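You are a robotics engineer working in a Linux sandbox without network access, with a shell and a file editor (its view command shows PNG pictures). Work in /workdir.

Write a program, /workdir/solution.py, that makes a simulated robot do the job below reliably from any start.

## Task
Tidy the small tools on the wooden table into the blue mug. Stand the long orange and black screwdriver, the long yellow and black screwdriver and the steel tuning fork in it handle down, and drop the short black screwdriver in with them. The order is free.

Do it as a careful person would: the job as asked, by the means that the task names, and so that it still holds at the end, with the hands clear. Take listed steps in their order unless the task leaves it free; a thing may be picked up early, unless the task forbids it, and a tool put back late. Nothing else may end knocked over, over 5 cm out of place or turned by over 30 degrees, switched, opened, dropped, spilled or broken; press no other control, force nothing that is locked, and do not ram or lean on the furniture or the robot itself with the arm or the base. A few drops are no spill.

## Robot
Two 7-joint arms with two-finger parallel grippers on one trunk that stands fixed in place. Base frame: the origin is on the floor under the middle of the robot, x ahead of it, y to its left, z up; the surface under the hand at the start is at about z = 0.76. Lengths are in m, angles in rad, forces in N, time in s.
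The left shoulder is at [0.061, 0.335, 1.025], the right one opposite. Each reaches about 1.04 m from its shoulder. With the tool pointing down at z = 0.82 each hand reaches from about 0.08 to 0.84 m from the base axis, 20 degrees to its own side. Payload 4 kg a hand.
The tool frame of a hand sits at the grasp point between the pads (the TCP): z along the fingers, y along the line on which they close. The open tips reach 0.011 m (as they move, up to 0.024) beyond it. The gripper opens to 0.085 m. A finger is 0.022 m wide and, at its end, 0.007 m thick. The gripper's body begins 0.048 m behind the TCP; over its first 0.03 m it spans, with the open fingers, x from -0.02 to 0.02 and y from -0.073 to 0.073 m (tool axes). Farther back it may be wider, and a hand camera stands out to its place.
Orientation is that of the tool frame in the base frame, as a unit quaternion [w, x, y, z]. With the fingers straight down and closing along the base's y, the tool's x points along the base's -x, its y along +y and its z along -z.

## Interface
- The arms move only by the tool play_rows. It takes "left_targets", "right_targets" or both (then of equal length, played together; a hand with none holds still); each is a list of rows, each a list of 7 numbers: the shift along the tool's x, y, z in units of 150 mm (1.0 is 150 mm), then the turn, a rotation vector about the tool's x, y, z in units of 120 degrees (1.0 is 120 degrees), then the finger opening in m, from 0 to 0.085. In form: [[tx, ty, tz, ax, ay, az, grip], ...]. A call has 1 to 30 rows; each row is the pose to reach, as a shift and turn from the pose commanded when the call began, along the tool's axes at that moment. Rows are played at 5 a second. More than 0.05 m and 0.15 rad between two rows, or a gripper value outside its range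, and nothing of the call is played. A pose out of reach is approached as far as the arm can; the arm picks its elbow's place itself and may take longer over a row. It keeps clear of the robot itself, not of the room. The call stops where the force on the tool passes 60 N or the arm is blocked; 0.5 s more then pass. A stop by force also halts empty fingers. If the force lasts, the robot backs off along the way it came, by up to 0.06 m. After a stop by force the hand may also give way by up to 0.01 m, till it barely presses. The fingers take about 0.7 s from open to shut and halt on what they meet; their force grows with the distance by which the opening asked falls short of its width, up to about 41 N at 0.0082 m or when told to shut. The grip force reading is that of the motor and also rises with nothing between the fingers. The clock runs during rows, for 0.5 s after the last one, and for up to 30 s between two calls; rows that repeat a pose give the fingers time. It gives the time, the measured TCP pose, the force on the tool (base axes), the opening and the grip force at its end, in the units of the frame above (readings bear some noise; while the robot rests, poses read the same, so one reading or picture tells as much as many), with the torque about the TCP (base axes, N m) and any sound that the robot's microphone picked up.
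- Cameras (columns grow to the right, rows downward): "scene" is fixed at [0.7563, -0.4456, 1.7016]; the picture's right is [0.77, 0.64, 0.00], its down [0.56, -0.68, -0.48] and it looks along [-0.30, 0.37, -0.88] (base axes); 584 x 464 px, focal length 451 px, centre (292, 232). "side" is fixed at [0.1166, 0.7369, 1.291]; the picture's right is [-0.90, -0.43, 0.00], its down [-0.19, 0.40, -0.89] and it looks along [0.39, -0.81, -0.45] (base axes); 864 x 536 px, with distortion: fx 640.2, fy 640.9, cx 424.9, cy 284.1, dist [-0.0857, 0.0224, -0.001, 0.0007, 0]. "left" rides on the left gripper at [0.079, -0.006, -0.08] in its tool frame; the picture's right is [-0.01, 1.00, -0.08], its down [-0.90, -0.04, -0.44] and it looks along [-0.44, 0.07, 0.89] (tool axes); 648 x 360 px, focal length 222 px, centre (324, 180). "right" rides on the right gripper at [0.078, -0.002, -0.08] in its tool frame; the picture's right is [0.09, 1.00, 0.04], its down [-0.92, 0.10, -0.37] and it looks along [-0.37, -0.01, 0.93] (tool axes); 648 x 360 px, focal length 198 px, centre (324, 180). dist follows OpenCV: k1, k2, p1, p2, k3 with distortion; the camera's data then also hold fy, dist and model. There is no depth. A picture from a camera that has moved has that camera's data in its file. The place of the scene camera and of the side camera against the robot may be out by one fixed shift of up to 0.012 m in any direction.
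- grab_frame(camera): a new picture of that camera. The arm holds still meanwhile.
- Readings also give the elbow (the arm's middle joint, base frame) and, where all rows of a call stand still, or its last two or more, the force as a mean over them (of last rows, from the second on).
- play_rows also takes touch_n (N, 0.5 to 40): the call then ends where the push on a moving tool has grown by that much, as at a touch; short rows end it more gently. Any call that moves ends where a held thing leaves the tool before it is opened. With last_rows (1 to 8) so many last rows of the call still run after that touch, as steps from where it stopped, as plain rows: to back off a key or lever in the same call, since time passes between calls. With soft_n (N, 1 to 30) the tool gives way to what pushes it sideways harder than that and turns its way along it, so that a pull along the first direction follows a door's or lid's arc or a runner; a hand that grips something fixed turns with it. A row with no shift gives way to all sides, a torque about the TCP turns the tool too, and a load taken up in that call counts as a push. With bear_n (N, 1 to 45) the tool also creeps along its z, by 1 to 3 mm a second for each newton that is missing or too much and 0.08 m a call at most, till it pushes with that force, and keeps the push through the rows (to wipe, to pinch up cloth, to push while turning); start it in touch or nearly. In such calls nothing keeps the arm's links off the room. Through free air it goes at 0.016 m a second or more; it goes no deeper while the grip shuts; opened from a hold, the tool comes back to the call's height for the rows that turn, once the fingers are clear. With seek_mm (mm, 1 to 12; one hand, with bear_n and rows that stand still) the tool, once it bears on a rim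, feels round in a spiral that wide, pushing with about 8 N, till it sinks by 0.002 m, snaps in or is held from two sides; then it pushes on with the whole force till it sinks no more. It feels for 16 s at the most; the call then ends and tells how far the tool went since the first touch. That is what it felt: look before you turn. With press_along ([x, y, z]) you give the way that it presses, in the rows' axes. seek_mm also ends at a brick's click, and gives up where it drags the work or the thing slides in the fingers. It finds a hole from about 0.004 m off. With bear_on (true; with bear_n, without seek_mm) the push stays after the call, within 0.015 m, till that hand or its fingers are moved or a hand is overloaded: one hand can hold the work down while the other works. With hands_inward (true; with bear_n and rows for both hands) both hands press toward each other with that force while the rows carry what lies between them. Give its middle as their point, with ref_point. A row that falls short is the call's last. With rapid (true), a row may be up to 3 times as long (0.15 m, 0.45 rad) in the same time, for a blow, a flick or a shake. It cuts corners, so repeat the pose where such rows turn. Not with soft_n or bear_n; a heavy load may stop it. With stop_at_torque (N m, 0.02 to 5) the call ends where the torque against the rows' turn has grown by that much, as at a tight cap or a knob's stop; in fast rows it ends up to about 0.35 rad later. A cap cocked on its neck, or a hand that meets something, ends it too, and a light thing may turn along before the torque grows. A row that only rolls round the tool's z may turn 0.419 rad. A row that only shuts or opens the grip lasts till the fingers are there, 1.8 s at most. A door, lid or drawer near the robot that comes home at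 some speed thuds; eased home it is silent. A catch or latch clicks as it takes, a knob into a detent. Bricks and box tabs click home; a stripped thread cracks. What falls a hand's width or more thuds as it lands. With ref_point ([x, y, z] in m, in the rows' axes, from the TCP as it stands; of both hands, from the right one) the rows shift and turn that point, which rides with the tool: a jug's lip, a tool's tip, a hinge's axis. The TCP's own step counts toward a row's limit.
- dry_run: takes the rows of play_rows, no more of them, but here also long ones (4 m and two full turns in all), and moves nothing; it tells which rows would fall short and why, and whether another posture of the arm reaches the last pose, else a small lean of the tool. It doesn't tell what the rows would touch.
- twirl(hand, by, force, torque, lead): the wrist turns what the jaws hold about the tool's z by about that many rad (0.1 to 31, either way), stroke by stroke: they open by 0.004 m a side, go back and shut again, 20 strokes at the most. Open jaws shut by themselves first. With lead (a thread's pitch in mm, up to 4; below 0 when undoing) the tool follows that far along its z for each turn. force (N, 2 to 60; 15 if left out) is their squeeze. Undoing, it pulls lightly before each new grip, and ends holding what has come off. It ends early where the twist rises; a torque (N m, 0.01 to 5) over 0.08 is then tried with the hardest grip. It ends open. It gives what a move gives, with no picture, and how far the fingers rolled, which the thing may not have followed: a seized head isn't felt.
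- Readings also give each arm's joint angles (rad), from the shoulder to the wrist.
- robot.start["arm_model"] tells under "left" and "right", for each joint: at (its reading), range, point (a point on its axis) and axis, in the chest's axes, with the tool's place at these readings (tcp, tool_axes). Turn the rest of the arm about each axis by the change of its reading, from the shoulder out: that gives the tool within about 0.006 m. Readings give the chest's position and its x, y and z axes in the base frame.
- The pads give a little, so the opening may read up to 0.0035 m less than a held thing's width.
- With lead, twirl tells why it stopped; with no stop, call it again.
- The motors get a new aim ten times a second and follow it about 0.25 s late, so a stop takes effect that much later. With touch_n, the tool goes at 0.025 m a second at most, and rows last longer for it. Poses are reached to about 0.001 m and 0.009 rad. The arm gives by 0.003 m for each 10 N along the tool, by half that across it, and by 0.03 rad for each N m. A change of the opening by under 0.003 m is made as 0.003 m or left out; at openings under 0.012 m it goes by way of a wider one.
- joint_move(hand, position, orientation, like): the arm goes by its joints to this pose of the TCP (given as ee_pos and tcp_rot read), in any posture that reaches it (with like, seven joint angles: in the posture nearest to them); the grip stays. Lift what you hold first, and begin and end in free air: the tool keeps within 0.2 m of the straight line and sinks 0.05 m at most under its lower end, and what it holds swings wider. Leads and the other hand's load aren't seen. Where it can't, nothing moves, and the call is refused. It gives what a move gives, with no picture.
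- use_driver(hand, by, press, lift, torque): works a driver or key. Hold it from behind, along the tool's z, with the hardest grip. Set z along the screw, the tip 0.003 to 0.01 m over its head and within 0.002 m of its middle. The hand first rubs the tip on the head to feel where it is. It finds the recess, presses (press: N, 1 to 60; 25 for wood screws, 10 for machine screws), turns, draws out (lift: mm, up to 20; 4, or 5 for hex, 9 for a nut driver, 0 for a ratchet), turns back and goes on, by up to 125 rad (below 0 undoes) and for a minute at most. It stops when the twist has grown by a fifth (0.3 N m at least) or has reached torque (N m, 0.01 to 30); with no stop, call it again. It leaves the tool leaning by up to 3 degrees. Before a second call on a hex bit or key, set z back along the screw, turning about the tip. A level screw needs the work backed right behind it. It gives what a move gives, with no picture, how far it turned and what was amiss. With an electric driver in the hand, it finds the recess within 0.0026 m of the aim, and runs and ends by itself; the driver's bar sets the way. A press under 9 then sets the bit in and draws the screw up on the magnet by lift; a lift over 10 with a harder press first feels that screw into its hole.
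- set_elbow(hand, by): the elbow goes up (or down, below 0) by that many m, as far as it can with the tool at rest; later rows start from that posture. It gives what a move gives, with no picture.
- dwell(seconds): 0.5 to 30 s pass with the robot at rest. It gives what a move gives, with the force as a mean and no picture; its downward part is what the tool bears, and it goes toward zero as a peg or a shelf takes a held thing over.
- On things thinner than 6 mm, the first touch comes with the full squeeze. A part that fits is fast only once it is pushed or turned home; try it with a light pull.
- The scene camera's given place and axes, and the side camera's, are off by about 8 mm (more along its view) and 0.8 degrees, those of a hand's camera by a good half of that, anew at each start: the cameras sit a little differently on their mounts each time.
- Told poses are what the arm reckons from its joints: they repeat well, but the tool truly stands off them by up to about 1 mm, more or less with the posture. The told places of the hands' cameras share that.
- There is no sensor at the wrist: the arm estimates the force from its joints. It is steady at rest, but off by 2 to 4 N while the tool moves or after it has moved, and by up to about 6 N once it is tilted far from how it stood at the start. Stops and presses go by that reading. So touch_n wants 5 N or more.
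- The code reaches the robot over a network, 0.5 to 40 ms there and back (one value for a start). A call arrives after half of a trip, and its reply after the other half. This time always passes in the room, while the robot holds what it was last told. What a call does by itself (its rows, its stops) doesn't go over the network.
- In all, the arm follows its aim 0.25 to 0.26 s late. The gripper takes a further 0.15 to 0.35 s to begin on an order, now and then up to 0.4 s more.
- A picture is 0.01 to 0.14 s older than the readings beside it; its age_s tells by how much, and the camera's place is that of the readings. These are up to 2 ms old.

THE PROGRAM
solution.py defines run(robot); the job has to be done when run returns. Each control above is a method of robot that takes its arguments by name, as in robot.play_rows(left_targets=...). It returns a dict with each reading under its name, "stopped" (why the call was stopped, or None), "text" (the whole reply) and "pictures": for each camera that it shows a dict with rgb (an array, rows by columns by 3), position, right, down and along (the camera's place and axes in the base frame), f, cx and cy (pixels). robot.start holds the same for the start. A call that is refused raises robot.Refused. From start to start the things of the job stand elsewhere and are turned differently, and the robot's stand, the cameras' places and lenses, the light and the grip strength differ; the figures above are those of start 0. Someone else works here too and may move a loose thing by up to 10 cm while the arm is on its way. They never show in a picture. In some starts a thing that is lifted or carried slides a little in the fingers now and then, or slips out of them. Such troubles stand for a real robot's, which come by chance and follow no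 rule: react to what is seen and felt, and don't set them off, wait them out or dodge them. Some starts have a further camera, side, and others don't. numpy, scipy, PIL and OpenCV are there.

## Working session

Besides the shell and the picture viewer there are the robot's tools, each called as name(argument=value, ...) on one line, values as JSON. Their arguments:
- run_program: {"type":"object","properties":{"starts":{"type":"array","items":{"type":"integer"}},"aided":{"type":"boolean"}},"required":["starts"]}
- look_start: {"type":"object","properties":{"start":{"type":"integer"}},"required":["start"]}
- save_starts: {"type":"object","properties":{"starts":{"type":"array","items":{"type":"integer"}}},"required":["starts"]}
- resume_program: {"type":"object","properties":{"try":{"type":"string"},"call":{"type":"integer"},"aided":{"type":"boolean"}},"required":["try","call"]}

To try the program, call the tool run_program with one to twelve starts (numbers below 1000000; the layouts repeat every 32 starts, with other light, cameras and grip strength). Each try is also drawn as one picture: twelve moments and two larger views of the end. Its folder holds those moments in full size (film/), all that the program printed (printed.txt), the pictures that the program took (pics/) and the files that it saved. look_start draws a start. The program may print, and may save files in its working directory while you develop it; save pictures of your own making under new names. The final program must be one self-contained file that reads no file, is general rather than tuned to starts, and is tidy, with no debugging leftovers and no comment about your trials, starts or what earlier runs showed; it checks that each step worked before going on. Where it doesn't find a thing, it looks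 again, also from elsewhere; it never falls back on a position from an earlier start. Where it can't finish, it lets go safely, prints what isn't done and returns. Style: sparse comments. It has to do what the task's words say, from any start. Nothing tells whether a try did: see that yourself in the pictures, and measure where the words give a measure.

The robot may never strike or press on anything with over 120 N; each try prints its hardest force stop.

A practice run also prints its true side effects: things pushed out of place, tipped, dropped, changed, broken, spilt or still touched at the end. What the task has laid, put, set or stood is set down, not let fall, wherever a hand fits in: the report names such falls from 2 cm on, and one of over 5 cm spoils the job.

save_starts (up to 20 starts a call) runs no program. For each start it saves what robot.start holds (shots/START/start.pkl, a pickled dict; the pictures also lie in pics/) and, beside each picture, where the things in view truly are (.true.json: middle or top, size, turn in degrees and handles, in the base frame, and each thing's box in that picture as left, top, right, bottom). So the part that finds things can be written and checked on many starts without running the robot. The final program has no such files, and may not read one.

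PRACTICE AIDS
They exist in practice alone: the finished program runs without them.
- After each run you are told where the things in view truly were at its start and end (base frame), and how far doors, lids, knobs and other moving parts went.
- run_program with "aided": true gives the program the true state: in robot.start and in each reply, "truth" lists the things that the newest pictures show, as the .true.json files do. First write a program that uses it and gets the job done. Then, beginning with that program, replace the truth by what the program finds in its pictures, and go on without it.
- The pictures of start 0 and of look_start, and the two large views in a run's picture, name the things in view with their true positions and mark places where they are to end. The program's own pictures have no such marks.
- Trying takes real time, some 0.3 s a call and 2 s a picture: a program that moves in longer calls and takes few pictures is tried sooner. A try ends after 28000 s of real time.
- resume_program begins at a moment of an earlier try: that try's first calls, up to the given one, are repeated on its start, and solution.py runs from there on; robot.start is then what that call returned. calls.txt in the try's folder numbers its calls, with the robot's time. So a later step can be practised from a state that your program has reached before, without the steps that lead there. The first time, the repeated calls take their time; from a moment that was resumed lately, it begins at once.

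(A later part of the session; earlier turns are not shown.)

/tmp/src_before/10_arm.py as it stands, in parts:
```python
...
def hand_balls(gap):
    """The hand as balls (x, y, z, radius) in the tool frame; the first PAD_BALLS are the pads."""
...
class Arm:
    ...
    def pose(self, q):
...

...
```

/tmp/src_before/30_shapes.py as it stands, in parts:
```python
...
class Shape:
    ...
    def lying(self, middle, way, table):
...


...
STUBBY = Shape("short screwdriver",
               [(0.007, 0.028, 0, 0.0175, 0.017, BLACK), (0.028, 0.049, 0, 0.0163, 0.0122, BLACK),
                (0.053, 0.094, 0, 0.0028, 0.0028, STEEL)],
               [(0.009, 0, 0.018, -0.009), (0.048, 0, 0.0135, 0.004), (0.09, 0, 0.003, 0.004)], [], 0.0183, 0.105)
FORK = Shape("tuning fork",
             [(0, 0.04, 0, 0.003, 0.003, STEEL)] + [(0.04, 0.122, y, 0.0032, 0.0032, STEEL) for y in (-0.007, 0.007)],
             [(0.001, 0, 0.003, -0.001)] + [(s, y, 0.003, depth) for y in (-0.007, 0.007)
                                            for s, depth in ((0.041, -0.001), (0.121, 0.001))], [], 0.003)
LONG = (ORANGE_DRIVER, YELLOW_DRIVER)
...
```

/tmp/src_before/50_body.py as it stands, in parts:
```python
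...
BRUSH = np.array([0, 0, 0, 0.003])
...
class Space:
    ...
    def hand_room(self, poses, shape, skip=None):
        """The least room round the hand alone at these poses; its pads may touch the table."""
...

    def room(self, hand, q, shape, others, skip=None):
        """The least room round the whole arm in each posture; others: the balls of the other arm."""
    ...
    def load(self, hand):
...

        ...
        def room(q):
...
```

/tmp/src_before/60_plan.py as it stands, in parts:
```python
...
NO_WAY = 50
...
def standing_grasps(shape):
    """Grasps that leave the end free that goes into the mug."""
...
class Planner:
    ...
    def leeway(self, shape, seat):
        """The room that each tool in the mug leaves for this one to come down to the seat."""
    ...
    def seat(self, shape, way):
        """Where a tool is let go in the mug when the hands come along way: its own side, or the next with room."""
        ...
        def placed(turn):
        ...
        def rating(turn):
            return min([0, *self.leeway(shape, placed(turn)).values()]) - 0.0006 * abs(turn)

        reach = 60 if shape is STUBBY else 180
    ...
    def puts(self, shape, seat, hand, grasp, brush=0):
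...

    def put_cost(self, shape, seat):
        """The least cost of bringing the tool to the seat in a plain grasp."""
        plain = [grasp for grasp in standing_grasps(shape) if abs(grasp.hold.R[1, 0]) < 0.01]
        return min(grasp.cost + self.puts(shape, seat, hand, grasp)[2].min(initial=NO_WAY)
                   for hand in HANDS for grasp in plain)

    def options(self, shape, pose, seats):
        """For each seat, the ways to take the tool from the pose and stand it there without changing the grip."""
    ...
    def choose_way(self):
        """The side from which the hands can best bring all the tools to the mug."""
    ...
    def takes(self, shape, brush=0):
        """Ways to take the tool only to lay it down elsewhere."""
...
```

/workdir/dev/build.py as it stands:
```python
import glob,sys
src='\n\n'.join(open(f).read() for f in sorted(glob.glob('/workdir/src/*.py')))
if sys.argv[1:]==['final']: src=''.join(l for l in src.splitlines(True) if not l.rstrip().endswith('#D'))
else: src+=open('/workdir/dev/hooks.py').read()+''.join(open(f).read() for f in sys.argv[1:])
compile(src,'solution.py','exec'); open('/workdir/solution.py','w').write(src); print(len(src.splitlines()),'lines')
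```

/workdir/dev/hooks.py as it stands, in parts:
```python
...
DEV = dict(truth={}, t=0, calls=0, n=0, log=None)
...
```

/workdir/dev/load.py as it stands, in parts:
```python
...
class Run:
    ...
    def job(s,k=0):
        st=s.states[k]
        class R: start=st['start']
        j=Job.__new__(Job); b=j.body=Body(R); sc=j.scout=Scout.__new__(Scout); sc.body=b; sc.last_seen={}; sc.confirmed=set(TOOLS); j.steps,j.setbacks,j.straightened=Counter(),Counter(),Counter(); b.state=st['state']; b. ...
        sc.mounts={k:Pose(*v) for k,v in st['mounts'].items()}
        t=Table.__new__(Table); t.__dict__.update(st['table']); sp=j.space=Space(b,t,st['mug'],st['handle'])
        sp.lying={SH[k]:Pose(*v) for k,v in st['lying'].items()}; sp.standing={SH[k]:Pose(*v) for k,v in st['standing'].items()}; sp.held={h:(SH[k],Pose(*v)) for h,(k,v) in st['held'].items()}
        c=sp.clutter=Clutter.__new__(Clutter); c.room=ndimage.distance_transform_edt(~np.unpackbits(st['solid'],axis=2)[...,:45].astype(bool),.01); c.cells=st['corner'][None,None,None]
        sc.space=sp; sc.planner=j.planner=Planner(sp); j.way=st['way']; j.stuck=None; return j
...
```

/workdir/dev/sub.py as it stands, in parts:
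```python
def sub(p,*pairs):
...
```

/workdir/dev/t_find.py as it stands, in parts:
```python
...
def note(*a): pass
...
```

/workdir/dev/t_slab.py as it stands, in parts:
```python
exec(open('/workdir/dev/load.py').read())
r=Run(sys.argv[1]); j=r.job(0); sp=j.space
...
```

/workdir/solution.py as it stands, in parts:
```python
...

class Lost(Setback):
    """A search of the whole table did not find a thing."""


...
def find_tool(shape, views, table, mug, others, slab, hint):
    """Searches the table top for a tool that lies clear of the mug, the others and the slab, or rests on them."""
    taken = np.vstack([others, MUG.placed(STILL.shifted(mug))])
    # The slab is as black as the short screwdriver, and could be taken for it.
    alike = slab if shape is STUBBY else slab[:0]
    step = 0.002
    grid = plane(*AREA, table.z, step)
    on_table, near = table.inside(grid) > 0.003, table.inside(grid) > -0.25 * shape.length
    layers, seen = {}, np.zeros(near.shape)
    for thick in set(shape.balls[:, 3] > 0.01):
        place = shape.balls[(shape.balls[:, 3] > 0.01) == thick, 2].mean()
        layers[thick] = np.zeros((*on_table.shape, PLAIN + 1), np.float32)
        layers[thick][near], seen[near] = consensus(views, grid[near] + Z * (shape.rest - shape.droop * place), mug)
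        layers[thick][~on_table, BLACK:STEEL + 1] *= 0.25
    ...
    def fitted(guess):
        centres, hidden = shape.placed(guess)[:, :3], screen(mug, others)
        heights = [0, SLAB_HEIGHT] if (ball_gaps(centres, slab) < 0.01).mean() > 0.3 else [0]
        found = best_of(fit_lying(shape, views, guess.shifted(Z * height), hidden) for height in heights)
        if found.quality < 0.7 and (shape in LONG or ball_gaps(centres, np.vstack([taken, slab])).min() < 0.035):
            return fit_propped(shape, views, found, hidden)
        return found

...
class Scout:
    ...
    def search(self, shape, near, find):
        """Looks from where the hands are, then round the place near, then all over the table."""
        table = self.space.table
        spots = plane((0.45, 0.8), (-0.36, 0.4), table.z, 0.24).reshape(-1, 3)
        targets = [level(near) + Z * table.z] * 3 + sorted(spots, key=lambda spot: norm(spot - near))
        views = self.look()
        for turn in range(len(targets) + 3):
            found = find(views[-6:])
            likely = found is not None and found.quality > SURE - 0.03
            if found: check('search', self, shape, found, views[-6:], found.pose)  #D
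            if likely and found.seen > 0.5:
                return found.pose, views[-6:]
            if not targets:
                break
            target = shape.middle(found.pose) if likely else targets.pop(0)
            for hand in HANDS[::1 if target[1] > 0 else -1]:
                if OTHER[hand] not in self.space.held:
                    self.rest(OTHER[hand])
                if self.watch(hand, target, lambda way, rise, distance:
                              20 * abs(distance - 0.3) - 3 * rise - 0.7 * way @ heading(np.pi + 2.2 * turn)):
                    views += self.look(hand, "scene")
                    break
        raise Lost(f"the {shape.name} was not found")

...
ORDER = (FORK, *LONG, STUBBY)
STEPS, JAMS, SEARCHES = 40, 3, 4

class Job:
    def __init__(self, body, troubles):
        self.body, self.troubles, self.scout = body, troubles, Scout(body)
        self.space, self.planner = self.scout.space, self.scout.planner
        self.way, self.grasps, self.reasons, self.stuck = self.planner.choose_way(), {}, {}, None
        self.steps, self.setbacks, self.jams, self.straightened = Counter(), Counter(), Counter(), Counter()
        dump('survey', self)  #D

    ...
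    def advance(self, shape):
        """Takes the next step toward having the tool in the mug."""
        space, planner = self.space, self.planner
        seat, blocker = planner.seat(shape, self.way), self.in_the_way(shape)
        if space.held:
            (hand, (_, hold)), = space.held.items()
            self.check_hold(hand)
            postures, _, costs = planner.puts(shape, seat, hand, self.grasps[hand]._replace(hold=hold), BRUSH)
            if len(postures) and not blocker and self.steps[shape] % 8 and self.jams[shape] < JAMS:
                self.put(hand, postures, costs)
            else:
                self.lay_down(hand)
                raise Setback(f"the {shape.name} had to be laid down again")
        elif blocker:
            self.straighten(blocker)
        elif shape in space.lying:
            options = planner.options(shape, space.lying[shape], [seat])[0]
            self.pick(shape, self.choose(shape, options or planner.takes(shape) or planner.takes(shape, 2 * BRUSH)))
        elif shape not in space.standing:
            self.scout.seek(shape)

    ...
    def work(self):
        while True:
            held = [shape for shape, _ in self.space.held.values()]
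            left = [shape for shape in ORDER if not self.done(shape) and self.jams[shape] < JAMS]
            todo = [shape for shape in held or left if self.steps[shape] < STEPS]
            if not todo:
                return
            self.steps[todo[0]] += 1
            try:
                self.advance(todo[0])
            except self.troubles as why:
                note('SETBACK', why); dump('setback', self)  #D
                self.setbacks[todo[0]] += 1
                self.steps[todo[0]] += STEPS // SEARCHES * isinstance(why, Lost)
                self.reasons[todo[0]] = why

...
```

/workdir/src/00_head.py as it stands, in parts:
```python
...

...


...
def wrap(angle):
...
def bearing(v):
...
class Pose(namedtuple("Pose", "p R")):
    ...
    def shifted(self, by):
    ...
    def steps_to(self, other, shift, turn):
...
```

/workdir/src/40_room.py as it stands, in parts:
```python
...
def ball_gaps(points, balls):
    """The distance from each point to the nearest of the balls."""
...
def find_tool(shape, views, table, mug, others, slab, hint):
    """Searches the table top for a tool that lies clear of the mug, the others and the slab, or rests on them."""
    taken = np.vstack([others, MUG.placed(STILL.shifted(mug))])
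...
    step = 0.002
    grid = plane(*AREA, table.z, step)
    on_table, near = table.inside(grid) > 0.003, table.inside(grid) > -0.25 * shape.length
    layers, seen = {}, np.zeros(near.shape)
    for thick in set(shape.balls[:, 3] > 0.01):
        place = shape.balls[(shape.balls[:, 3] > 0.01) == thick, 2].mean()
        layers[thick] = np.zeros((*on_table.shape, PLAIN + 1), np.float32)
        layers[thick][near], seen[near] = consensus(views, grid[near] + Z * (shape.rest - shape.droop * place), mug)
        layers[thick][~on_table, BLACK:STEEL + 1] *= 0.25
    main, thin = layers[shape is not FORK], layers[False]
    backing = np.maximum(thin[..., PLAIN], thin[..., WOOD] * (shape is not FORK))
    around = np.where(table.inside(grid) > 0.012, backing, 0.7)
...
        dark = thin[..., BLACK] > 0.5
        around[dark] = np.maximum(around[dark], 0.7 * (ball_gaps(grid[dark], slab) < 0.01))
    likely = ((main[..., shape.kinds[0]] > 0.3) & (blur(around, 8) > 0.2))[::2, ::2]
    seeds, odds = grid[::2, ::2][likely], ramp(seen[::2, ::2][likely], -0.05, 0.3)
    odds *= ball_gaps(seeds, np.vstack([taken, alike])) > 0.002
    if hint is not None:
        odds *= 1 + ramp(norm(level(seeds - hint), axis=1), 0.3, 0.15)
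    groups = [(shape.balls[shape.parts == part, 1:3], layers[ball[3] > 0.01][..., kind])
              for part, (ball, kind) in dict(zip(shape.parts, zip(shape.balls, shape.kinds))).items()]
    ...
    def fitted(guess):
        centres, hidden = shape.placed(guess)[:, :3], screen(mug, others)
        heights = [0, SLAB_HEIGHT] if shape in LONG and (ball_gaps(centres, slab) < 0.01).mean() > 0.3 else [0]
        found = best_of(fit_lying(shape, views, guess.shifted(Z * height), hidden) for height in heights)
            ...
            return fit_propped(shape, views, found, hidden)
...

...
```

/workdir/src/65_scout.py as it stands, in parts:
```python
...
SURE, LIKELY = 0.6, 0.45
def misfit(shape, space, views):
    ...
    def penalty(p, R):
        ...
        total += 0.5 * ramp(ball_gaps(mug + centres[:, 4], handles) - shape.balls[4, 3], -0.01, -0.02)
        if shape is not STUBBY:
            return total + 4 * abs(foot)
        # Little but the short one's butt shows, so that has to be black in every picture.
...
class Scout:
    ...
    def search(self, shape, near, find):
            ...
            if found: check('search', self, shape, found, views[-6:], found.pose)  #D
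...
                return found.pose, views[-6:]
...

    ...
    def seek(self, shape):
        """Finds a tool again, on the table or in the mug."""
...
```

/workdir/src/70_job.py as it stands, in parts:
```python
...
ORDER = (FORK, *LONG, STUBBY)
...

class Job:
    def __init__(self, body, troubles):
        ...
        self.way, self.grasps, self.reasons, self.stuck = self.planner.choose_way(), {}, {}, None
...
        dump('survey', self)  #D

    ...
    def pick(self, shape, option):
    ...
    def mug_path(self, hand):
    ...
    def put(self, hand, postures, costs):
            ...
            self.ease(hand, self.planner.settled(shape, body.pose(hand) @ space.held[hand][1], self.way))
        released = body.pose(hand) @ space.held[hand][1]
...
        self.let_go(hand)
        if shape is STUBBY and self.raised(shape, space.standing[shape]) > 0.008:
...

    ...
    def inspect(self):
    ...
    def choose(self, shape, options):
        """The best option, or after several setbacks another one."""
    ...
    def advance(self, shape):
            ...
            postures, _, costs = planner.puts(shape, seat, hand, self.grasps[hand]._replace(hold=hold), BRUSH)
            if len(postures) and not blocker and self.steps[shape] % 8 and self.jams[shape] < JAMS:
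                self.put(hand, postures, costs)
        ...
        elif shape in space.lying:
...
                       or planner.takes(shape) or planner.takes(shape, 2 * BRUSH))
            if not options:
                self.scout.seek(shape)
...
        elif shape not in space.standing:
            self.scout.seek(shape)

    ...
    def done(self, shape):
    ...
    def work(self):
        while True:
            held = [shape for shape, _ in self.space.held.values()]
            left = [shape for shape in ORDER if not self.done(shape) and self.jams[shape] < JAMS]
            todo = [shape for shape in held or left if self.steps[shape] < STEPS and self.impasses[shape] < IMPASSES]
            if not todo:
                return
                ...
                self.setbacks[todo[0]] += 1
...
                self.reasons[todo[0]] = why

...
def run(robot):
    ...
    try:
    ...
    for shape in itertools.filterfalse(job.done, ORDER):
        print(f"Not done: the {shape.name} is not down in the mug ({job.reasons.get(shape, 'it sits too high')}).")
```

```bash
cd /workdir; cat > /tmp/e.py <<'EOF'
exec(open('/workdir/dev/sub.py').read())
sub('src/40_room.py',
('''    # The slab is as black as the short screwdriver, and could be taken for it.
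    alike = slab if shape is STUBBY else slab[:0]
''','''    # The black slab could be taken for the short screwdriver, and its glossy edge for the fork.
    alike = slab[:0] if shape in LONG else slab
'''),
('''    if shape is not STUBBY:
        dark''','''    if shape in LONG:
        dark'''),
('''if (ball_gaps(centres, slab) < 0.01).mean() > 0.3 else [0]''','''if shape in LONG and (ball_gaps(centres, slab) < 0.01).mean() > 0.3 else [0]'''))
sub('src/00_head.py',('''class Lost(Setback):
    """A search of the whole table did not find a thing."""''','''class Impasse(Setback):
    """A thing cannot be found or reached for now."""'''))
sub('src/65_scout.py',('raise Lost(','raise Impasse('),
('if likely and found.seen > 0.5:','if likely and found.seen > 0.5 and (turn or found.quality > SURE + 0.05):'))
sub('src/70_job.py',('STEPS, JAMS, SEARCHES = 40, 3, 4','STEPS, JAMS, IMPASSES = 40, 3, 3'),
('''                self.steps[todo[0]] += STEPS // SEARCHES * isinstance(why, Lost)
''','''                self.impasses[todo[0]] += isinstance(why, Impasse)
'''),
('''        self.steps, self.setbacks, self.jams, self.straightened = Counter(), Counter(), Counter(), Counter()
''','''        self.steps, self.setbacks, self.jams, self.impasses, self.straightened = (Counter() for _ in range(5))
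'''),
('''if self.steps[shape] < STEPS]''','''if self.steps[shape] < STEPS and self.impasses[shape] < IMPASSES]'''),
('''            options = planner.options(shape, space.lying[shape], [seat])[0]
            self.pick(shape, self.choose(shape, options or planner.takes(shape) or planner.takes(shape, 2 * BRUSH)))
''','''            options = (planner.options(shape, space.lying[shape], [seat])[0]
                       or planner.takes(shape) or planner.takes(shape, 2 * BRUSH))
            if not options:
                self.scout.seek(shape)
                raise Impasse(f"no hand can get at the {shape.name}")
            self.pick(shape, self.choose(shape, options))
'''),
('''        released = body.pose(hand) @ space.held[hand][1]
''','''        released = body.pose(hand) @ space.held[hand][1]
        self.impasses.clear()
'''))
EOF
grep -q "class Impasse" src/00_head.py || python3 /tmp/e.py
cat > dev/x_late.py <<'EOF'

_options, _takes = Planner.options, Planner.takes
def _blocked(self, shape): return shape is FORK and 'wait' in DEV and len(self.space.standing) < DEV['wait']
Planner.options = lambda self, shape, pose, seats: [[] for _ in seats] if _blocked(self, shape) else _options(self, shape, pose, seats)
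Planner.takes = lambda self, shape, brush=0: [] if _blocked(self, shape) else _takes(self, shape, brush)
_work = Job.work
def work(self):
    DEV['wait'] = 1 + (self.space.mug[1] > 0); note('FORK WAITS FOR', DEV['wait']); _work(self)
Job.work = work
EOF
timeout 560 python3 dev/t_find.py 024 025 2>&1 | tail -20; python3 dev/build.py dev/x_late.py
```

```text
024_start10 slab 339
024_start12 slab 334
024_start17 slab 332 ok
024_start18 slab 335 ok
024_start32 slab 306 BAD#4 tunin 0.79->0.47 0.738 ok
024_start33 slab 327 ok ok ok
024_start34 slab 321 ok ok ok
024_start35 slab 322 ok ok ok
024_start38 slab 328
024_start41 slab 332 ok
024_start45 slab 328 ok
024_start8 slab 348
025_start40 slab 337 ok ok ok ok ok ok ok
025_start49 slab 332 ok ok ok ok ok ok
025_start65 slab 337 ok ok ok
025_start77 slab 328 ok ok ok
1973 lines
```

run_program(starts=[202,207,208,203], aided=true)

```text
start 202: the program ran to its end; ended at 823 s after 419 calls; force stops 0; side effects: none; picture: runs/043_start202/film.png
truly, at the start (base frame, m): cross screwdriver middle [0.398, 0.163, 0.768], turned 7.0 degrees; mug middle [0.704, 0.05, 0.8], turned 56.0 degrees; flat screwdriver middle [0.806, -0.079, 0.768], turned 88.0 degrees; tuning fork middle [0.284, -0.078, 0.756], turned -37.0 degrees; stubby screwdriver middle [0.306, 0.023, 0.769], turned 159.0 degrees; kitchen scale middle [0.468, -0.257, 0.762], turned -94.0 degrees; kitchen scale tare button middle [0.379, -0.306, 0.772], slid to -0.0 (shut 0.0, open 0.002); trumpet middle [0.505, 0.589, 0.811], turned -89.0 degrees
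truly, at the end (base frame, m): cross screwdriver middle [0.694, 0.067, 0.862], turned -12.0 degrees; mug middle [0.699, 0.066, 0.8], turned 61.0 degrees; flat screwdriver middle [0.708, 0.032, 0.866], turned -3.0 degrees; tuning fork middle [0.674, 0.066, 0.819], turned 50.0 degrees; stubby screwdriver middle [0.667, 0.04, 0.827], turned -167.0 degrees; kitchen scale tare button middle [0.379, -0.306, 0.772], slid to -0.0 (shut 0.0, open 0.002); trumpet middle [0.505, 0.589, 0.811], turned -89.0 degrees; kitchen scale middle [0.468, -0.257, 0.762], turned -94.0 degrees
truly, parts that move: kitchen scale tare button slides from 0 (shut) to 2 (open) mm: -0 at the start, -0 to -0 on the way, -0 at the end; trumpet third valve slides from 0 (shut) to 15 (open) mm: -0 at the start, -0 to -0 on the way, -0 at the end; trumpet second valve slides from 0 (shut) to 15 (open) mm: -0 at the start, -0 to -0 on the way, -0 at the end

start 207: the program ran to its end; ended at 790 s after 422 calls; force stops 0; side effects: none; picture: runs/043_start207/film.png
truly, at the start (base frame, m): cross screwdriver middle [0.59, 0.194, 0.773], turned 122.0 degrees; mug middle [0.702, -0.054, 0.805], turned -54.0 degrees; flat screwdriver middle [0.732, -0.219, 0.773], turned 178.0 degrees; tuning fork middle [0.4, 0.112, 0.76], turned 180.0 degrees; stubby screwdriver middle [0.462, -0.022, 0.774], turned -67.0 degrees; kitchen scale middle [0.489, -0.323, 0.766], turned -90.0 degrees; kitchen scale tare button middle [0.403, -0.378, 0.776], slid to -0.0 (shut 0.0, open 0.002); trumpet middle [0.399, 0.539, 0.815], turned -107.0 degrees
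truly, at the end (base frame, m): cross screwdriver middle [0.695, -0.02, 0.866], turned -174.0 degrees; mug middle [0.703, -0.049, 0.805], turned -57.0 degrees; flat screwdriver middle [0.732, -0.219, 0.773], turned 178.0 degrees; tuning fork middle [0.428, 0.14, 0.76], turned 179.0 degrees; stubby screwdriver middle [0.462, -0.022, 0.774], turned -67.0 degrees; trumpet middle [0.399, 0.539, 0.815], turned -107.0 degrees; kitchen scale tare button middle [0.403, -0.378, 0.776], slid to -0.0 (shut 0.0, open 0.002); trumpet third valve middle [0.451, 0.519, 0.781], slid to -0.0 (shut 0.0, open 0.015); kitchen scale middle [0.489, -0.323, 0.766], turned -90.0 degrees; trumpet second valve middle [0.458, 0.542, 0.78], slid to -0.0 (shut 0.0, open 0.015)
truly, parts that move: kitchen scale tare button slides from 0 (shut) to 2 (open) mm: -0 at the start, -0 to -0 on the way, -0 at the end; trumpet third valve slides from 0 (shut) to 15 (open) mm: -0 at the start, -0 to -0 on the way, -0 at the end; trumpet second valve slides from 0 (shut) to 15 (open) mm: -0 at the start, -0 to -0 on the way, -0 at the end; trumpet first valve slides from 0 (shut) to 15 (open) mm: -0 at the start, -0 to -0 on the way, -0 at the end; trumpet case lid turns from 0 (shut) to 92 (open) degrees: -0 at the start, -0 to -0 on the way, -0 at the end
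Not done: the tuning fork is not down in the mug (the tuning fork had to be laid down again).
Not done: the yellow screwdriver is not down in the mug (it sits too high).
Not done: the short screwdriver is not down in the mug (it sits too high).

start 208: the program ran to its end; ended at 1129 s after 586 calls; force stops 0; side effects: none; picture: runs/043_start208/film.png
truly, at the start (base frame, m): cross screwdriver middle [0.717, -0.263, 0.765], turned -12.0 degrees; mug middle [0.656, 0.075, 0.797], turned 66.0 degrees; flat screwdriver middle [0.484, 0.266, 0.765], turned 2.0 degrees; tuning fork middle [0.479, 0.084, 0.753], turned 56.0 degrees; stubby screwdriver middle [0.294, 0.064, 0.766], turned -78.0 degrees; kitchen scale tare button middle [0.367, -0.326, 0.769], slid to -0.0 (shut 0.0, open 0.002); kitchen scale middle [0.442, -0.256, 0.759], turned -80.0 degrees
truly, at the end (base frame, m): cross screwdriver middle [0.647, 0.085, 0.859], turned -176.0 degrees; mug middle [0.657, 0.084, 0.797], turned 62.0 degrees; flat screwdriver middle [0.666, 0.057, 0.864], turned 15.0 degrees; tuning fork middle [0.42, 0.099, 0.753], turned 90.0 degrees; stubby screwdriver middle [0.625, 0.061, 0.805], turned -164.0 degrees; trumpet middle [0.427, 0.582, 0.808], turned -123.0 degrees; kitchen scale tare button middle [0.367, -0.326, 0.769], slid to -0.0 (shut 0.0, open 0.002); kitchen scale middle [0.442, -0.256, 0.759], turned -80.0 degrees
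truly, parts that move: kitchen scale tare button slides from 0 (shut) to 2 (open) mm: -0 at the start, -0 to -0 on the way, -0 at the end; trumpet third valve slides from 0 (shut) to 15 (open) mm: -0 at the start, -0 to -0 on the way, -0 at the end; trumpet second valve slides from 0 (shut) to 15 (open) mm: -0 at the start, -0 to -0 on the way, -0 at the end; trumpet case lid turns from 0 (shut) to 92 (open) degrees: -0 at the start, -0 to -0 on the way, -0 at the end; trumpet first valve slides from 0 (shut) to 15 (open) mm: -0 at the start, -0 to -0 on the way, -0 at the end
Not done: the tuning fork is not down in the mug (the tuning fork had to be laid down again).

start 203: the program ran to its end; ended at 1492 s after 722 calls; force stops 0; side effects: none; picture: runs/043_start203/film.png
truly, at the start (base frame, m): cross screwdriver middle [0.744, 0.162, 0.781], turned -117.0 degrees; mug middle [0.594, 0.167, 0.813], turned 145.0 degrees; flat screwdriver middle [0.728, -0.103, 0.781], turned 6.0 degrees; tuning fork middle [0.533, -0.026, 0.768], turned -122.0 degrees; stubby screwdriver middle [0.335, -0.096, 0.782], turned 169.0 degrees; kitchen scale tare button middle [0.468, -0.35, 0.784], slid to -0.0 (shut 0.0, open 0.002); kitchen scale middle [0.553, -0.294, 0.774], turned -89.0 degrees; trumpet middle [0.435, 0.574, 0.823], turned -95.0 degrees
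truly, at the end (base frame, m): cross screwdriver middle [0.594, 0.178, 0.874], turned -134.0 degrees; mug middle [0.592, 0.177, 0.813], turned 145.0 degrees; flat screwdriver middle [0.628, 0.165, 0.879], turned 35.0 degrees; tuning fork middle [0.583, 0.158, 0.833], turned 177.0 degrees; stubby screwdriver middle [0.524, 0.143, 0.78], turned 40.0 degrees; trumpet middle [0.435, 0.574, 0.823], turned -95.0 degrees; kitchen scale tare button middle [0.468, -0.35, 0.784], slid to -0.0 (shut 0.0, open 0.002)
truly, parts that move: kitchen scale tare button slides from 0 (shut) to 2 (open) mm: -0 at the start, -0 to -0 on the way, -0 at the end; trumpet third valve slides from 0 (shut) to 15 (open) mm: -0 at the start, -0 to -0 on the way, -0 at the end; trumpet second valve slides from 0 (shut) to 15 (open) mm: -0 at the start, -0 to -0 on the way, -0 at the end; trumpet case lid turns from 0 (shut) to 92 (open) degrees: -0 at the start, -0 to -0 on the way, -0 at the end; trumpet first valve slides from 0 (shut) to 15 (open) mm: -0 at the start, -0 to -0 on the way, -0 at the end
Not done: the short screwdriver is not down in the mug (the short screwdriver had to be laid down again).
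```

```bash
cd /workdir; for s in 207 208 203; do echo == $s; grep -E "WAITS|SETBACK|PICK|LAY|PUT|STRAIGHTEN|leeway|NUDGE|down " runs/043_start$s/log.txt | cut -d' ' -f3- | uniq -c | cut -c1-110 | head -62; done
```

```text
== 207
      1 FORK WAITS FOR 1
      3 SETBACK no hand can get at the tuning fork
      1 PICK orange screwdriver left 1.39 [-0.9848  0.1736  0.    ]
      1 PUT orange screwdriver
      1 down [ 0.0008  0.     -0.0006] [-0.2, -0.8, -3.2] 0.0061
      1   leeway tuning fork [1]
      1 STRAIGHTEN orange screwdriver
      1   leeway tuning fork [0]
      1 STRAIGHTEN orange screwdriver
      1   leeway tuning fork [0]
      1 PICK tuning fork left 0.77 [-1.  0.  0.]
      1   leeway tuning fork [0]
      1 LAY tuning fork [0.42   0.14   0.7601]
      1 SETBACK the tuning fork had to be laid down again
      1   leeway tuning fork [0]
      1 PICK tuning fork left 0.77 [-1.  0.  0.]
      1   leeway tuning fork [0]
      1 LAY tuning fork [0.42   0.14   0.7601]
      1 SETBACK the tuning fork had to be laid down again
      1   leeway tuning fork [0]
      1 PICK tuning fork left 0.77 [-1.  0.  0.]
      1   leeway tuning fork [0]
      1 LAY tuning fork [0.42   0.14   0.7601]
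      1 SETBACK stopped (left hand): the held thing left the tool; the commanded pose is now the measured one
      1   leeway tuning fork [0]
      1 SETBACK the tuning fork slipped out of the fingers
      2   leeway tuning fork [0]
      1 PICK tuning fork right 0.77 [-1.  0.  0.]
      1   leeway tuning fork [0]
      1 LAY tuning fork [0.42   0.14   0.7601]
      1 SETBACK the tuning fork had to be laid down again
      1   leeway tuning fork [0]
      1 PICK tuning fork right 0.77 [-1.  0.  0.]
      1   leeway tuning fork [0]
      1 LAY tuning fork [0.42   0.14   0.7601]
      1 SETBACK stopped (right hand): the held thing left the tool; the commanded pose is now the measured one
      1   leeway tuning fork [0]
      1 SETBACK the tuning fork slipped out of the fingers
      2   leeway tuning fork [0]
      1 PICK tuning fork right 0.77 [-1.  0.  0.]
      1   leeway tuning fork [0]
      1 LAY tuning fork [0.42   0.14   0.7601]
      1 SETBACK the tuning fork had to be laid down again
      1   leeway tuning fork [0]
      1 PICK tuning fork right 0.77 [-1.  0.  0.]
      1   leeway tuning fork [0]
      1 LAY tuning fork [0.42   0.14   0.7601]
      1 SETBACK the tuning fork had to be laid down again
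      1   leeway tuning fork [0]
      1 PICK tuning fork left 0.81 [-1.  0.  0.]
      1   leeway tuning fork [0]
      1 LAY tuning fork [0.42   0.14   0.7601]
      1 SETBACK the tuning fork had to be laid down again
      1   leeway tuning fork [0]
      1 PICK tuning fork left 0.81 [-1.  0.  0.]
      1   leeway tuning fork [0]
      1 LAY tuning fork [0.42   0.14   0.7601]
      1 SETBACK the tuning fork had to be laid down again
      1   leeway tuning fork [0]
      1 PICK tuning fork left 1.67 [-0.9848  0.      0.1736]
      1   leeway tuning fork [0]
      1 LAY tuning fork [0.42   0.14   0.7601]
== 208
      1 FORK WAITS FOR 2
      3 SETBACK no hand can get at the tuning fork
      1 PICK orange screwdriver right 1.88 [-1.  0.  0.]
      1 PUT orange screwdriver
      1 down [ 0.0002 -0.     -0.0018] [1.5, -0.7, -1.3] 0.006
      1   leeway tuning fork [1]
      1 STRAIGHTEN orange screwdriver
      1   leeway tuning fork [0]
      1 STRAIGHTEN orange screwdriver
      1   leeway tuning fork [0]
      1 SETBACK no hand can get at the tuning fork
      1   leeway tuning fork [0]
      1 SETBACK no hand can get at the tuning fork
      1   leeway tuning fork [0]
      1 SETBACK no hand can get at the tuning fork
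      1   leeway yellow screwdriver [-3]
      1 PICK yellow screwdriver left 1.11 [-0.9848  0.     -0.1736]
      1   leeway yellow screwdriver [-3]
      1 PUT yellow screwdriver
      2   leeway yellow screwdriver [-4]
      1 down [-0.0002  0.0003 -0.0009] [-0.5, -2.1, 2.3] 0.006
      1   leeway tuning fork [-1, -1]
      1 STRAIGHTEN yellow screwdriver
      1   leeway tuning fork [-1, 0]
      1 STRAIGHTEN yellow screwdriver
      1   leeway tuning fork [-1, -1]
      1 PICK tuning fork left 0.77 [-1.  0.  0.]
      1   leeway tuning fork [-1, -1]
      1 LAY tuning fork [0.5    0.1    0.7542]
      1 SETBACK the tuning fork had to be laid down again
      1   leeway tuning fork [-1, -1]
      1 PICK tuning fork left 0.77 [-1.  0.  0.]
      1   leeway tuning fork [-1, -1]
      1 LAY tuning fork [0.5    0.1    0.7542]
      1 SETBACK the tuning fork had to be laid down again
      1   leeway tuning fork [-1, -1]
      1 PICK tuning fork right 0.77 [-1.  0.  0.]
      1   leeway tuning fork [-1, -1]
      1 LAY tuning fork [0.5    0.1    0.7542]
      1 SETBACK the tuning fork had to be laid down again
      1   leeway tuning fork [-1, -1]
      1 PICK tuning fork right 0.81 [-1.  0.  0.]
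      1   leeway tuning fork [-1, -1]
      1 LAY tuning fork [0.5    0.1    0.7542]
      1 SETBACK the tuning fork had to be laid down again
      1   leeway tuning fork [-1, -1]
      1 PICK tuning fork right 0.85 [-1.  0.  0.]
      1   leeway tuning fork [-1, -1]
      1 LAY tuning fork [0.5    0.1    0.7542]
      1 SETBACK the tuning fork had to be laid down again
      1   leeway tuning fork [-1, -1]
      1 PICK tuning fork right 0.88 [-1.  0.  0.]
      1   leeway tuning fork [-1, -1]
      1 LAY tuning fork [0.5    0.1    0.7542]
      1 SETBACK the tuning fork had to be laid down again
      1   leeway tuning fork [-1, -1]
      1 PICK tuning fork right 0.92 [-1.  0.  0.]
      1   leeway tuning fork [-1, -1]
      1 LAY tuning fork [0.5    0.1    0.7542]
      1 SETBACK the tuning fork had to be laid down again
      1   leeway tuning fork [-1, -1]
      1 PICK tuning fork right 0.98 [-1.  0.  0.]
== 203
      1 FORK WAITS FOR 2
      3 SETBACK no hand can get at the tuning fork
      1 PICK orange screwdriver left 1.17 [-0.9848  0.     -0.1736]
      1 PUT orange screwdriver
      1 down [ 0.0004  0.     -0.0012] [-2.6, 0.3, 3.9] 0.0059
      1   leeway tuning fork [1]
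      1 STRAIGHTEN orange screwdriver
      1   leeway tuning fork [0]
      1 STRAIGHTEN orange screwdriver
      1   leeway tuning fork [1]
      1 SETBACK no hand can get at the tuning fork
      1   leeway tuning fork [1]
      1 SETBACK no hand can get at the tuning fork
      1   leeway tuning fork [1]
      1 SETBACK no hand can get at the tuning fork
      1   leeway yellow screwdriver [-1]
      1 PICK yellow screwdriver right 0.08 [-1.  0.  0.]
      1   leeway yellow screwdriver [-1]
      1 LAY yellow screwdriver [ 0.6599 -0.0201  0.7761]
      1 SETBACK the yellow screwdriver had to be laid down again
      1   leeway yellow screwdriver [-1]
      1 PICK yellow screwdriver left 1.23 [-0.9848  0.1736  0.    ]
      1   leeway yellow screwdriver [-1]
      1 PUT yellow screwdriver
      1   leeway yellow screwdriver [-3]
      1   leeway yellow screwdriver [-2]
      1 down [ 0.0003 -0.      0.0006] [-1.8, -1.1, 3.2] 0.0059
      1   leeway tuning fork [0, 6]
      1 PICK tuning fork left 2.67 [-0.9848  0.     -0.1736]
      1 SETBACK the tuning fork is not where it was
      2   leeway tuning fork [0, 6]
      1 PICK tuning fork left 5.36 [-0.9848  0.     -0.1736]
      1   leeway tuning fork [0, 6]
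      1 PUT tuning fork
      1 SETBACK stopped (left hand): the held thing left the tool; the commanded pose is now the measured one
      1   leeway tuning fork [0, 6]
      1 SETBACK the tuning fork slipped out of the fingers
      2   leeway tuning fork [0, 6]
      1 PICK tuning fork right 3.38 [-0.9272  0.      0.3746]
      1 SETBACK stopped in row 4 (right hand): the held thing left the tool; the commanded pose is now the mea
      1   leeway tuning fork [0, 6]
      1 SETBACK the tuning fork slipped out of the fingers
      2   leeway tuning fork [0, 6]
      1 PICK tuning fork right 5.01 [-0.9848  0.      0.1736]
      1   leeway tuning fork [0, 6]
      1 LAY tuning fork [ 0.54   -0.1     0.7677]
      1 SETBACK the tuning fork had to be laid down again
      1   leeway tuning fork [0, 6]
      1 PICK tuning fork right 3.77 [-0.9848  0.     -0.1736]
      1   leeway tuning fork [0, 6]
      1 PUT tuning fork
      1 SETBACK stopped (right hand): the held thing left the tool; the commanded pose is now the measured one
      1   leeway tuning fork [0, 6]
      1 SETBACK the tuning fork slipped out of the fingers
      2   leeway tuning fork [0, 6]
      1 PICK tuning fork right 3.85 [-0.9848  0.     -0.1736]
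      1   leeway tuning fork [0, 6]
      1 PUT tuning fork
      1   leeway tuning fork [0, 5]
      1   leeway tuning fork [0, 4]
      1 down [0.0006 0.     0.0338] [-1.3, 0.8, -1.8] 0.0201
      1 down [0.0007 0.0005 0.0078] [0.2, 1.4, -1.7] 0.0201
```

View /workdir/runs/043_start207/film.png

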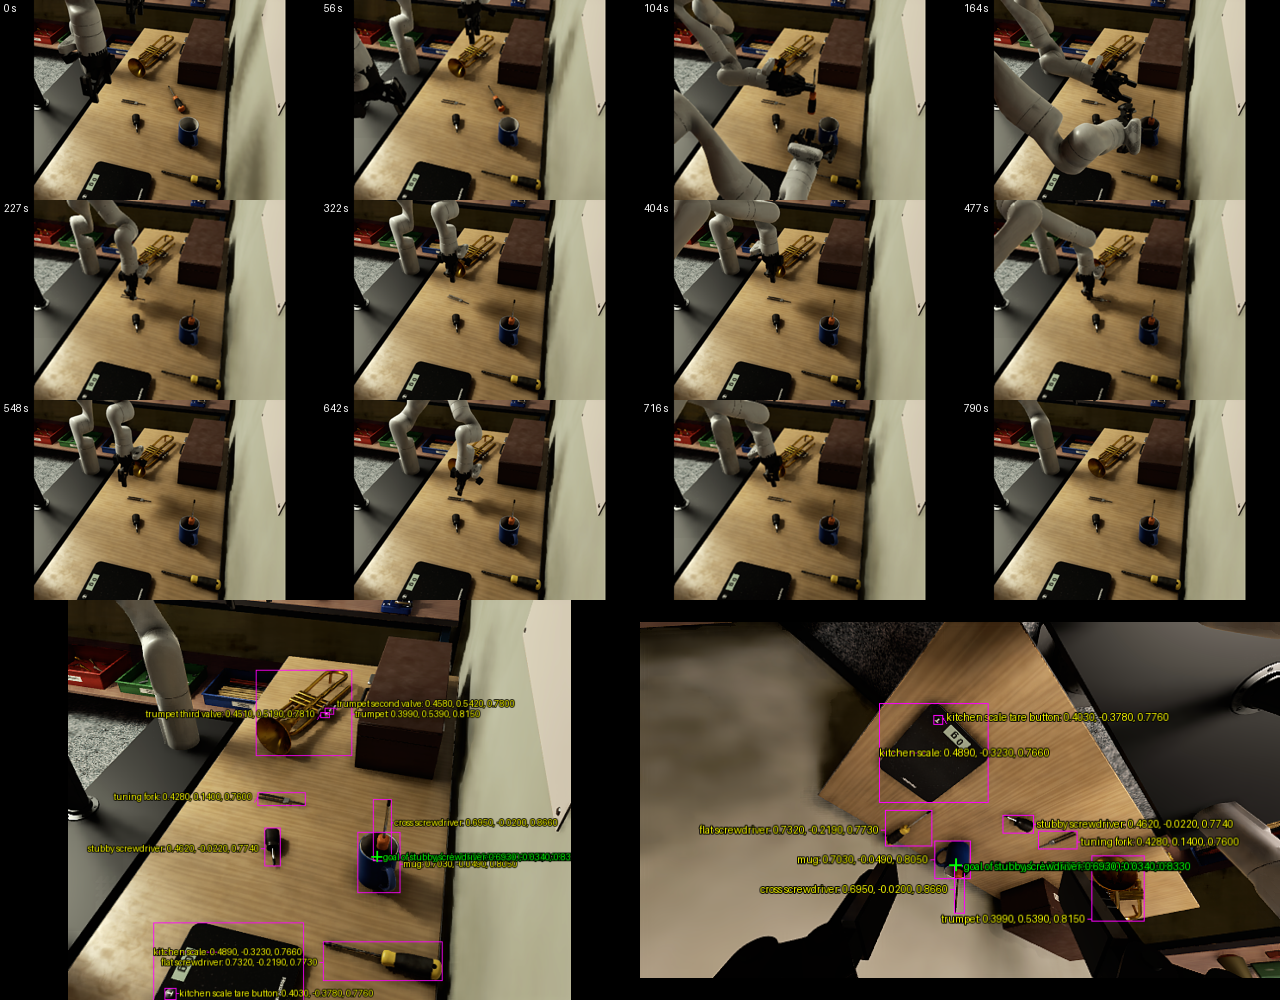

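```bash
cd /workdir; cat > /tmp/e.py <<'EOF'
exec(open('/workdir/dev/sub.py').read())
sub('src/60_plan.py',
('''            return min([0, *self.leeway(shape, placed(turn)).values()]) - 0.0006 * abs(turn)
''','''            room = list(self.leeway(shape, placed(turn)).values())
            if room and shape is FORK:
                grasp = standing_grasps(shape)[0]
                hand = self.mug_path(shape, grasp.hold, placed(turn))[-1]
                room.append(self.space.hand_room(hand.steps_to(hand.shifted(0.1 * Z), 0.01, 0.1) + [hand],
                                                 hand_balls(grasp.width) + BRUSH / 2, shape))
            return min([0, *room]) - 0.0006 * abs(turn)
'''),
('def put_cost(self, shape, seat):','def put_cost(self, shape, seat, brush=0):'),
('self.puts(shape, seat, hand, grasp)[2].min(initial=NO_WAY)','self.puts(shape, seat, hand, grasp, brush)[2].min(initial=NO_WAY)'))
sub('src/70_job.py',
(('''            options = (planner.options(shape''','''        elif shape not in space.standing:'''),
'''            options = planner.options(shape, space.lying[shape], [seat])[0]
            if not options and planner.put_cost(shape, seat, BRUSH) >= NO_WAY:
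                self.inspect()
                raise Impasse(f"no hand can bring the {shape.name} into the mug")
            options = options or planner.takes(shape) or planner.takes(shape, 2 * BRUSH)
            if not options:
                self.scout.seek(shape)
                raise Impasse(f"no hand can get at the {shape.name}")
            self.pick(shape, self.choose(shape, options))
'''),
(('''            held = [shape for shape, _ in self.space.held.values()]''','''            if not todo:'''),
'''            held = [shape for shape, _ in self.space.held.values()]
            left = [shape for shape in ORDER if not self.done(shape) and self.worth_trying(shape)]
            todo = [shape for shape in held or left if self.steps[shape] < STEPS + 3]
'''),
('''self.steps[shape] % 8 and self.jams[shape] < JAMS:''','''self.steps[shape] % 8 and self.worth_trying(shape):'''),
('''    def work(self):''','''    def worth_trying(self, shape):
        return self.steps[shape] < STEPS and self.jams[shape] < JAMS and self.impasses[shape] < IMPASSES

    def work(self):'''),
('''        print(f"Not done: the {shape.name} is not down in the mug ({job.reasons.get(shape, 'it sits too high')}).")
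''','''        why = "it sits too high" if shape in job.space.standing else job.reasons.get(shape, "its turn never came")
        print(f"Not done: the {shape.name} is not down in the mug ({why}).")
'''))
EOF
grep -q "worth_trying" src/70_job.py || python3 /tmp/e.py
sed -i 's/j.steps,j.setbacks,j.straightened=Counter(),Counter(),Counter()/j.steps,j.setbacks,j.straightened,j.jams,j.impasses=(Counter() for _ in range(5))/' dev/load.py
grep -E "WAITS|SETBACK|PICK|LAY|PUT|STRAIGHTEN|leeway|NUDGE|down |TRUE" runs/043_start203/log.txt | cut -d' ' -f3- | uniq -c | cut -c1-150 | sed -n 64,100p
cat > /tmp/t.py <<'EOF'
exec(open('/workdir/dev/load.py').read())
for name in ('043_start207','043_start208','043_start203','043_start202'):
    r=Run(name); done=set()
    for k,st in enumerate(r.states):
        key=tuple(st['standing'])
        if key and key not in done and 'tuning fork' not in key:
            done.add(key); j=r.job(k); j.space.held={}; t=time.time(); seat=j.planner.seat(FORK,j.way); t=time.time()-t
            d=seat.p-j.space.mug
            print(name,key,round(np.degrees(wrap(bearing(d)-bearing(j.way)))),[round(1000*v) for v in j.planner.leeway(FORK,seat).values()],j.planner.put_cost(FORK,seat),j.planner.put_cost(FORK,seat,BRUSH),round(t,2))
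EOF
python3 /tmp/t.py
```

```text
      1 PICK tuning fork right 3.85 [-0.9848  0.     -0.1736]
      1   leeway tuning fork [0, 6]
      1 PUT tuning fork
      1   leeway tuning fork [0, 5]
      1   leeway tuning fork [0, 4]
      1 down [0.0006 0.     0.0338] [-1.3, 0.8, -1.8] 0.0201
      1 down [0.0007 0.0005 0.0078] [0.2, 1.4, -1.7] 0.0201
      1   TRUE mug [-2.  7.  0.] 0 | cros [ 3 18 52] [ -1  20 109] 93 | flat [  5 -15  55] [ 15 -15 114] 80 | tuni [-23  10  68] 94
      1   TRUE mug [-2.  7.  0.] 0 | cros [ 3 18 52] [  0  19 109] 93 | flat [  5 -15  54] [ 15 -15 114] 80 | tuni [-23  10  68] 95
      1   leeway short screwdriver [2, -6, -7]
      1 STRAIGHTEN yellow screwdriver
      1   TRUE mug [-3.  7.  0.] 0 | cros [ 4 18 52] [  0  19 109] 93 | flat [  5 -16  55] [ 12 -19 115] 83 | tuni [-22  10  68] 95
      1   TRUE mug [-3.  7.  0.] 0 | cros [ 4 18 52] [  0  19 109] 93 | flat [  6 -16  55] [ 15 -17 114] 81 | tuni [-22  10  68] 95
      1   leeway short screwdriver [0, -4, -4]
      1 STRAIGHTEN tuning fork
      1 SETBACK no hand can get at the tuning fork
      1   leeway short screwdriver [0, -4, -4]
      1 STRAIGHTEN tuning fork
      1 SETBACK no hand can get at the tuning fork
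      1   leeway short screwdriver [0, -4, -4]
      1 STRAIGHTEN yellow screwdriver
      1   TRUE mug [-3.  7.  0.] 0 | cros [ 3 17 52] [  0  18 109] 93 | flat [  4 -16  55] [ 10 -19 115] 84 | tuni [-22  10  68] 95
      1   TRUE mug [-3.  7.  0.] 0 | cros [ 3 17 52] [  0  16 109] 93 | flat [  6 -16  55] [ 15 -17 114] 82 | tuni [-22  10  68] 95
      1   leeway short screwdriver [-1, -4, -4]
      1 PICK short screwdriver left 0.0 [-1.  0.  0.]
      1   leeway short screwdriver [-1, -4, -4]
      1 LAY short screwdriver [ 0.3803 -0.1     0.7781]
      1 SETBACK stopped in row 3 (left hand): the held thing left the tool; the commanded pose is now the measured one
      1   leeway short screwdriver [-1, -4, -4]
      1 SETBACK the short screwdriver slipped out of the fingers
      2   leeway short screwdriver [-1, -4, -4]
      1 PICK short screwdriver right 0.0 [-1.  0.  0.]
      1 SETBACK the short screwdriver is not where it was
      2   leeway short screwdriver [-1, -4, -4]
      1 PICK short screwdriver right 0.04 [-1.  0.  0.]
      1   leeway short screwdriver [-1, -4, -4]
      1 LAY short screwdriver [ 0.3797 -0.1     0.7781]
043_start207 ('orange screwdriver',) -43 [6] 1.559457059202015 1.1677213962095043 0.12
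043_start208 ('orange screwdriver',) -39 [8] 1.671764622476554 1.2463713573254043 0.12
043_start208 ('orange screwdriver', 'yellow screwdriver') 149 [0, 8] 1.8212809226741928 1.7116861935314511 0.12
043_start208 ('orange screwdriver', 'yellow screwdriver', 'short screwdriver') 117 [-5, 12, -5] 1.348553411542337 1.168667327389779 0.12
043_start203 ('orange screwdriver',) -39 [8] 1.6109177844183395 1.1941980583993992 0.11
043_start203 ('orange screwdriver', 'yellow screwdriver') 133 [-4, 8] 1.863601834976301 1.8632460379041202 0.11
043_start202 ('orange screwdriver',) -43 [8] 1.5806315816929115 1.1881449787189176 0.11
043_start202 ('orange screwdriver', 'yellow screwdriver') 125 [-1, 7] 1.8038191691401269 1.7974618570909213 0.11
```

```bash
cd /workdir; cat > /tmp/e.py <<'EOF'
exec(open('/workdir/dev/sub.py').read())
sub('src/70_job.py',('''                self.inspect()
                raise Impasse(''','''                self.inspect()
                self.way = planner.choose_way()
                raise Impasse('''))
sub('src/60_plan.py',(('''                grasp = standing_grasps(shape)[0]
                hand = self.mug_path''','''            return min([0, *room])'''),
'''                grasp = standing_grasps(shape)[0]
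                _, over, at = self.mug_path(shape, grasp.hold, placed(turn))
                room.append(self.space.hand_room(over.steps_to(at, 0.01, 0.1), hand_balls(grasp.width), shape) - 0.0015)
'''))
EOF
grep -q "^                self.way = planner.choose_way" src/70_job.py || python3 /tmp/e.py; python3 /tmp/t.py; grep -n "seat(" src/*.py; python3 dev/build.py dev/x_late.py
```

```text
043_start207 ('orange screwdriver',) -43 [6] 1.559457059202015 1.1677213962095043 0.14
043_start208 ('orange screwdriver',) -39 [8] 1.671764622476554 1.2463713573254043 0.14
043_start208 ('orange screwdriver', 'yellow screwdriver') 149 [0, 8] 1.8212809226741928 1.7116861935314511 0.14
043_start208 ('orange screwdriver', 'yellow screwdriver', 'short screwdriver') 117 [-5, 12, -5] 1.348553411542337 1.168667327389779 0.14
043_start203 ('orange screwdriver',) -39 [8] 1.6109177844183395 1.1941980583993992 0.14
043_start203 ('orange screwdriver', 'yellow screwdriver') 133 [-4, 8] 1.863601834976301 1.8632460379041202 0.13
043_start202 ('orange screwdriver',) -43 [8] 1.5806315816929115 1.1881449787189176 0.13
043_start202 ('orange screwdriver', 'yellow screwdriver') 125 [-1, 7] 1.8038191691401269 1.7974618570909213 0.13
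src/60_plan.py:98:    def seat(self, shape, way):
src/60_plan.py:175:            seats = [self.seat(shape, way) for way in ways]
src/70_job.py:73:        seat = self.planner.seat(shape, self.way)
src/70_job.py:93:        return self.planner.mug_path(shape, hold, self.planner.seat(shape, self.way))
src/70_job.py:208:        pose = self.space.standing[shape] if paired else self.planner.seat(shape, self.way)
src/70_job.py:217:            seat = planner.seat(shape, self.way)
src/70_job.py:267:        seat, blocker = planner.seat(shape, self.way), self.in_the_way(shape)
1986 lines
```

```bash
cd /workdir; sed -i 's/            if room and shape is FORK:/            if room and shape is FORK and FORK not in self.space.standing:/' src/60_plan.py; sed -n 98,122p src/60_plan.py; python3 dev/build.py dev/x_late.py
```

```text
    def seat(self, shape, way):
        """Where a tool is let go in the mug when the hands come along way: its own side, or the next with room."""
        floor = self.space.mug + Z * MUG_FLOOR

        def placed(turn):
            if shape is FORK:
                out = turns(Z, turn + rad(5)) @ way
                return Pose(floor + 0.017 * out, frame(Z + 0.14 * out, -way))
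            if shape is STUBBY:
                return Pose(floor - 0.018 * turns(Z, turn) @ way + Z * 0.138, frame(-Z, -way))
            out = turns(Z, turn + rad(70)) @ way
            return Pose(floor + 0.015 * out, frame(Z + 0.04 * out, -way))

        def rating(turn):
            room = list(self.leeway(shape, placed(turn)).values())
            if room and shape is FORK and FORK not in self.space.standing:
                grasp = standing_grasps(shape)[0]
                _, over, at = self.mug_path(shape, grasp.hold, placed(turn))
                room.append(self.space.hand_room(over.steps_to(at, 0.01, 0.1), hand_balls(grasp.width), shape) - 0.0015)
            return min([0, *room]) - 0.0006 * abs(turn)

        reach = 60 if shape is STUBBY else 180
        return placed(max(rad(np.arange(-reach, reach + 1, 4)), key=rating))

    def leaning(self, pose, way):
1986 lines
```

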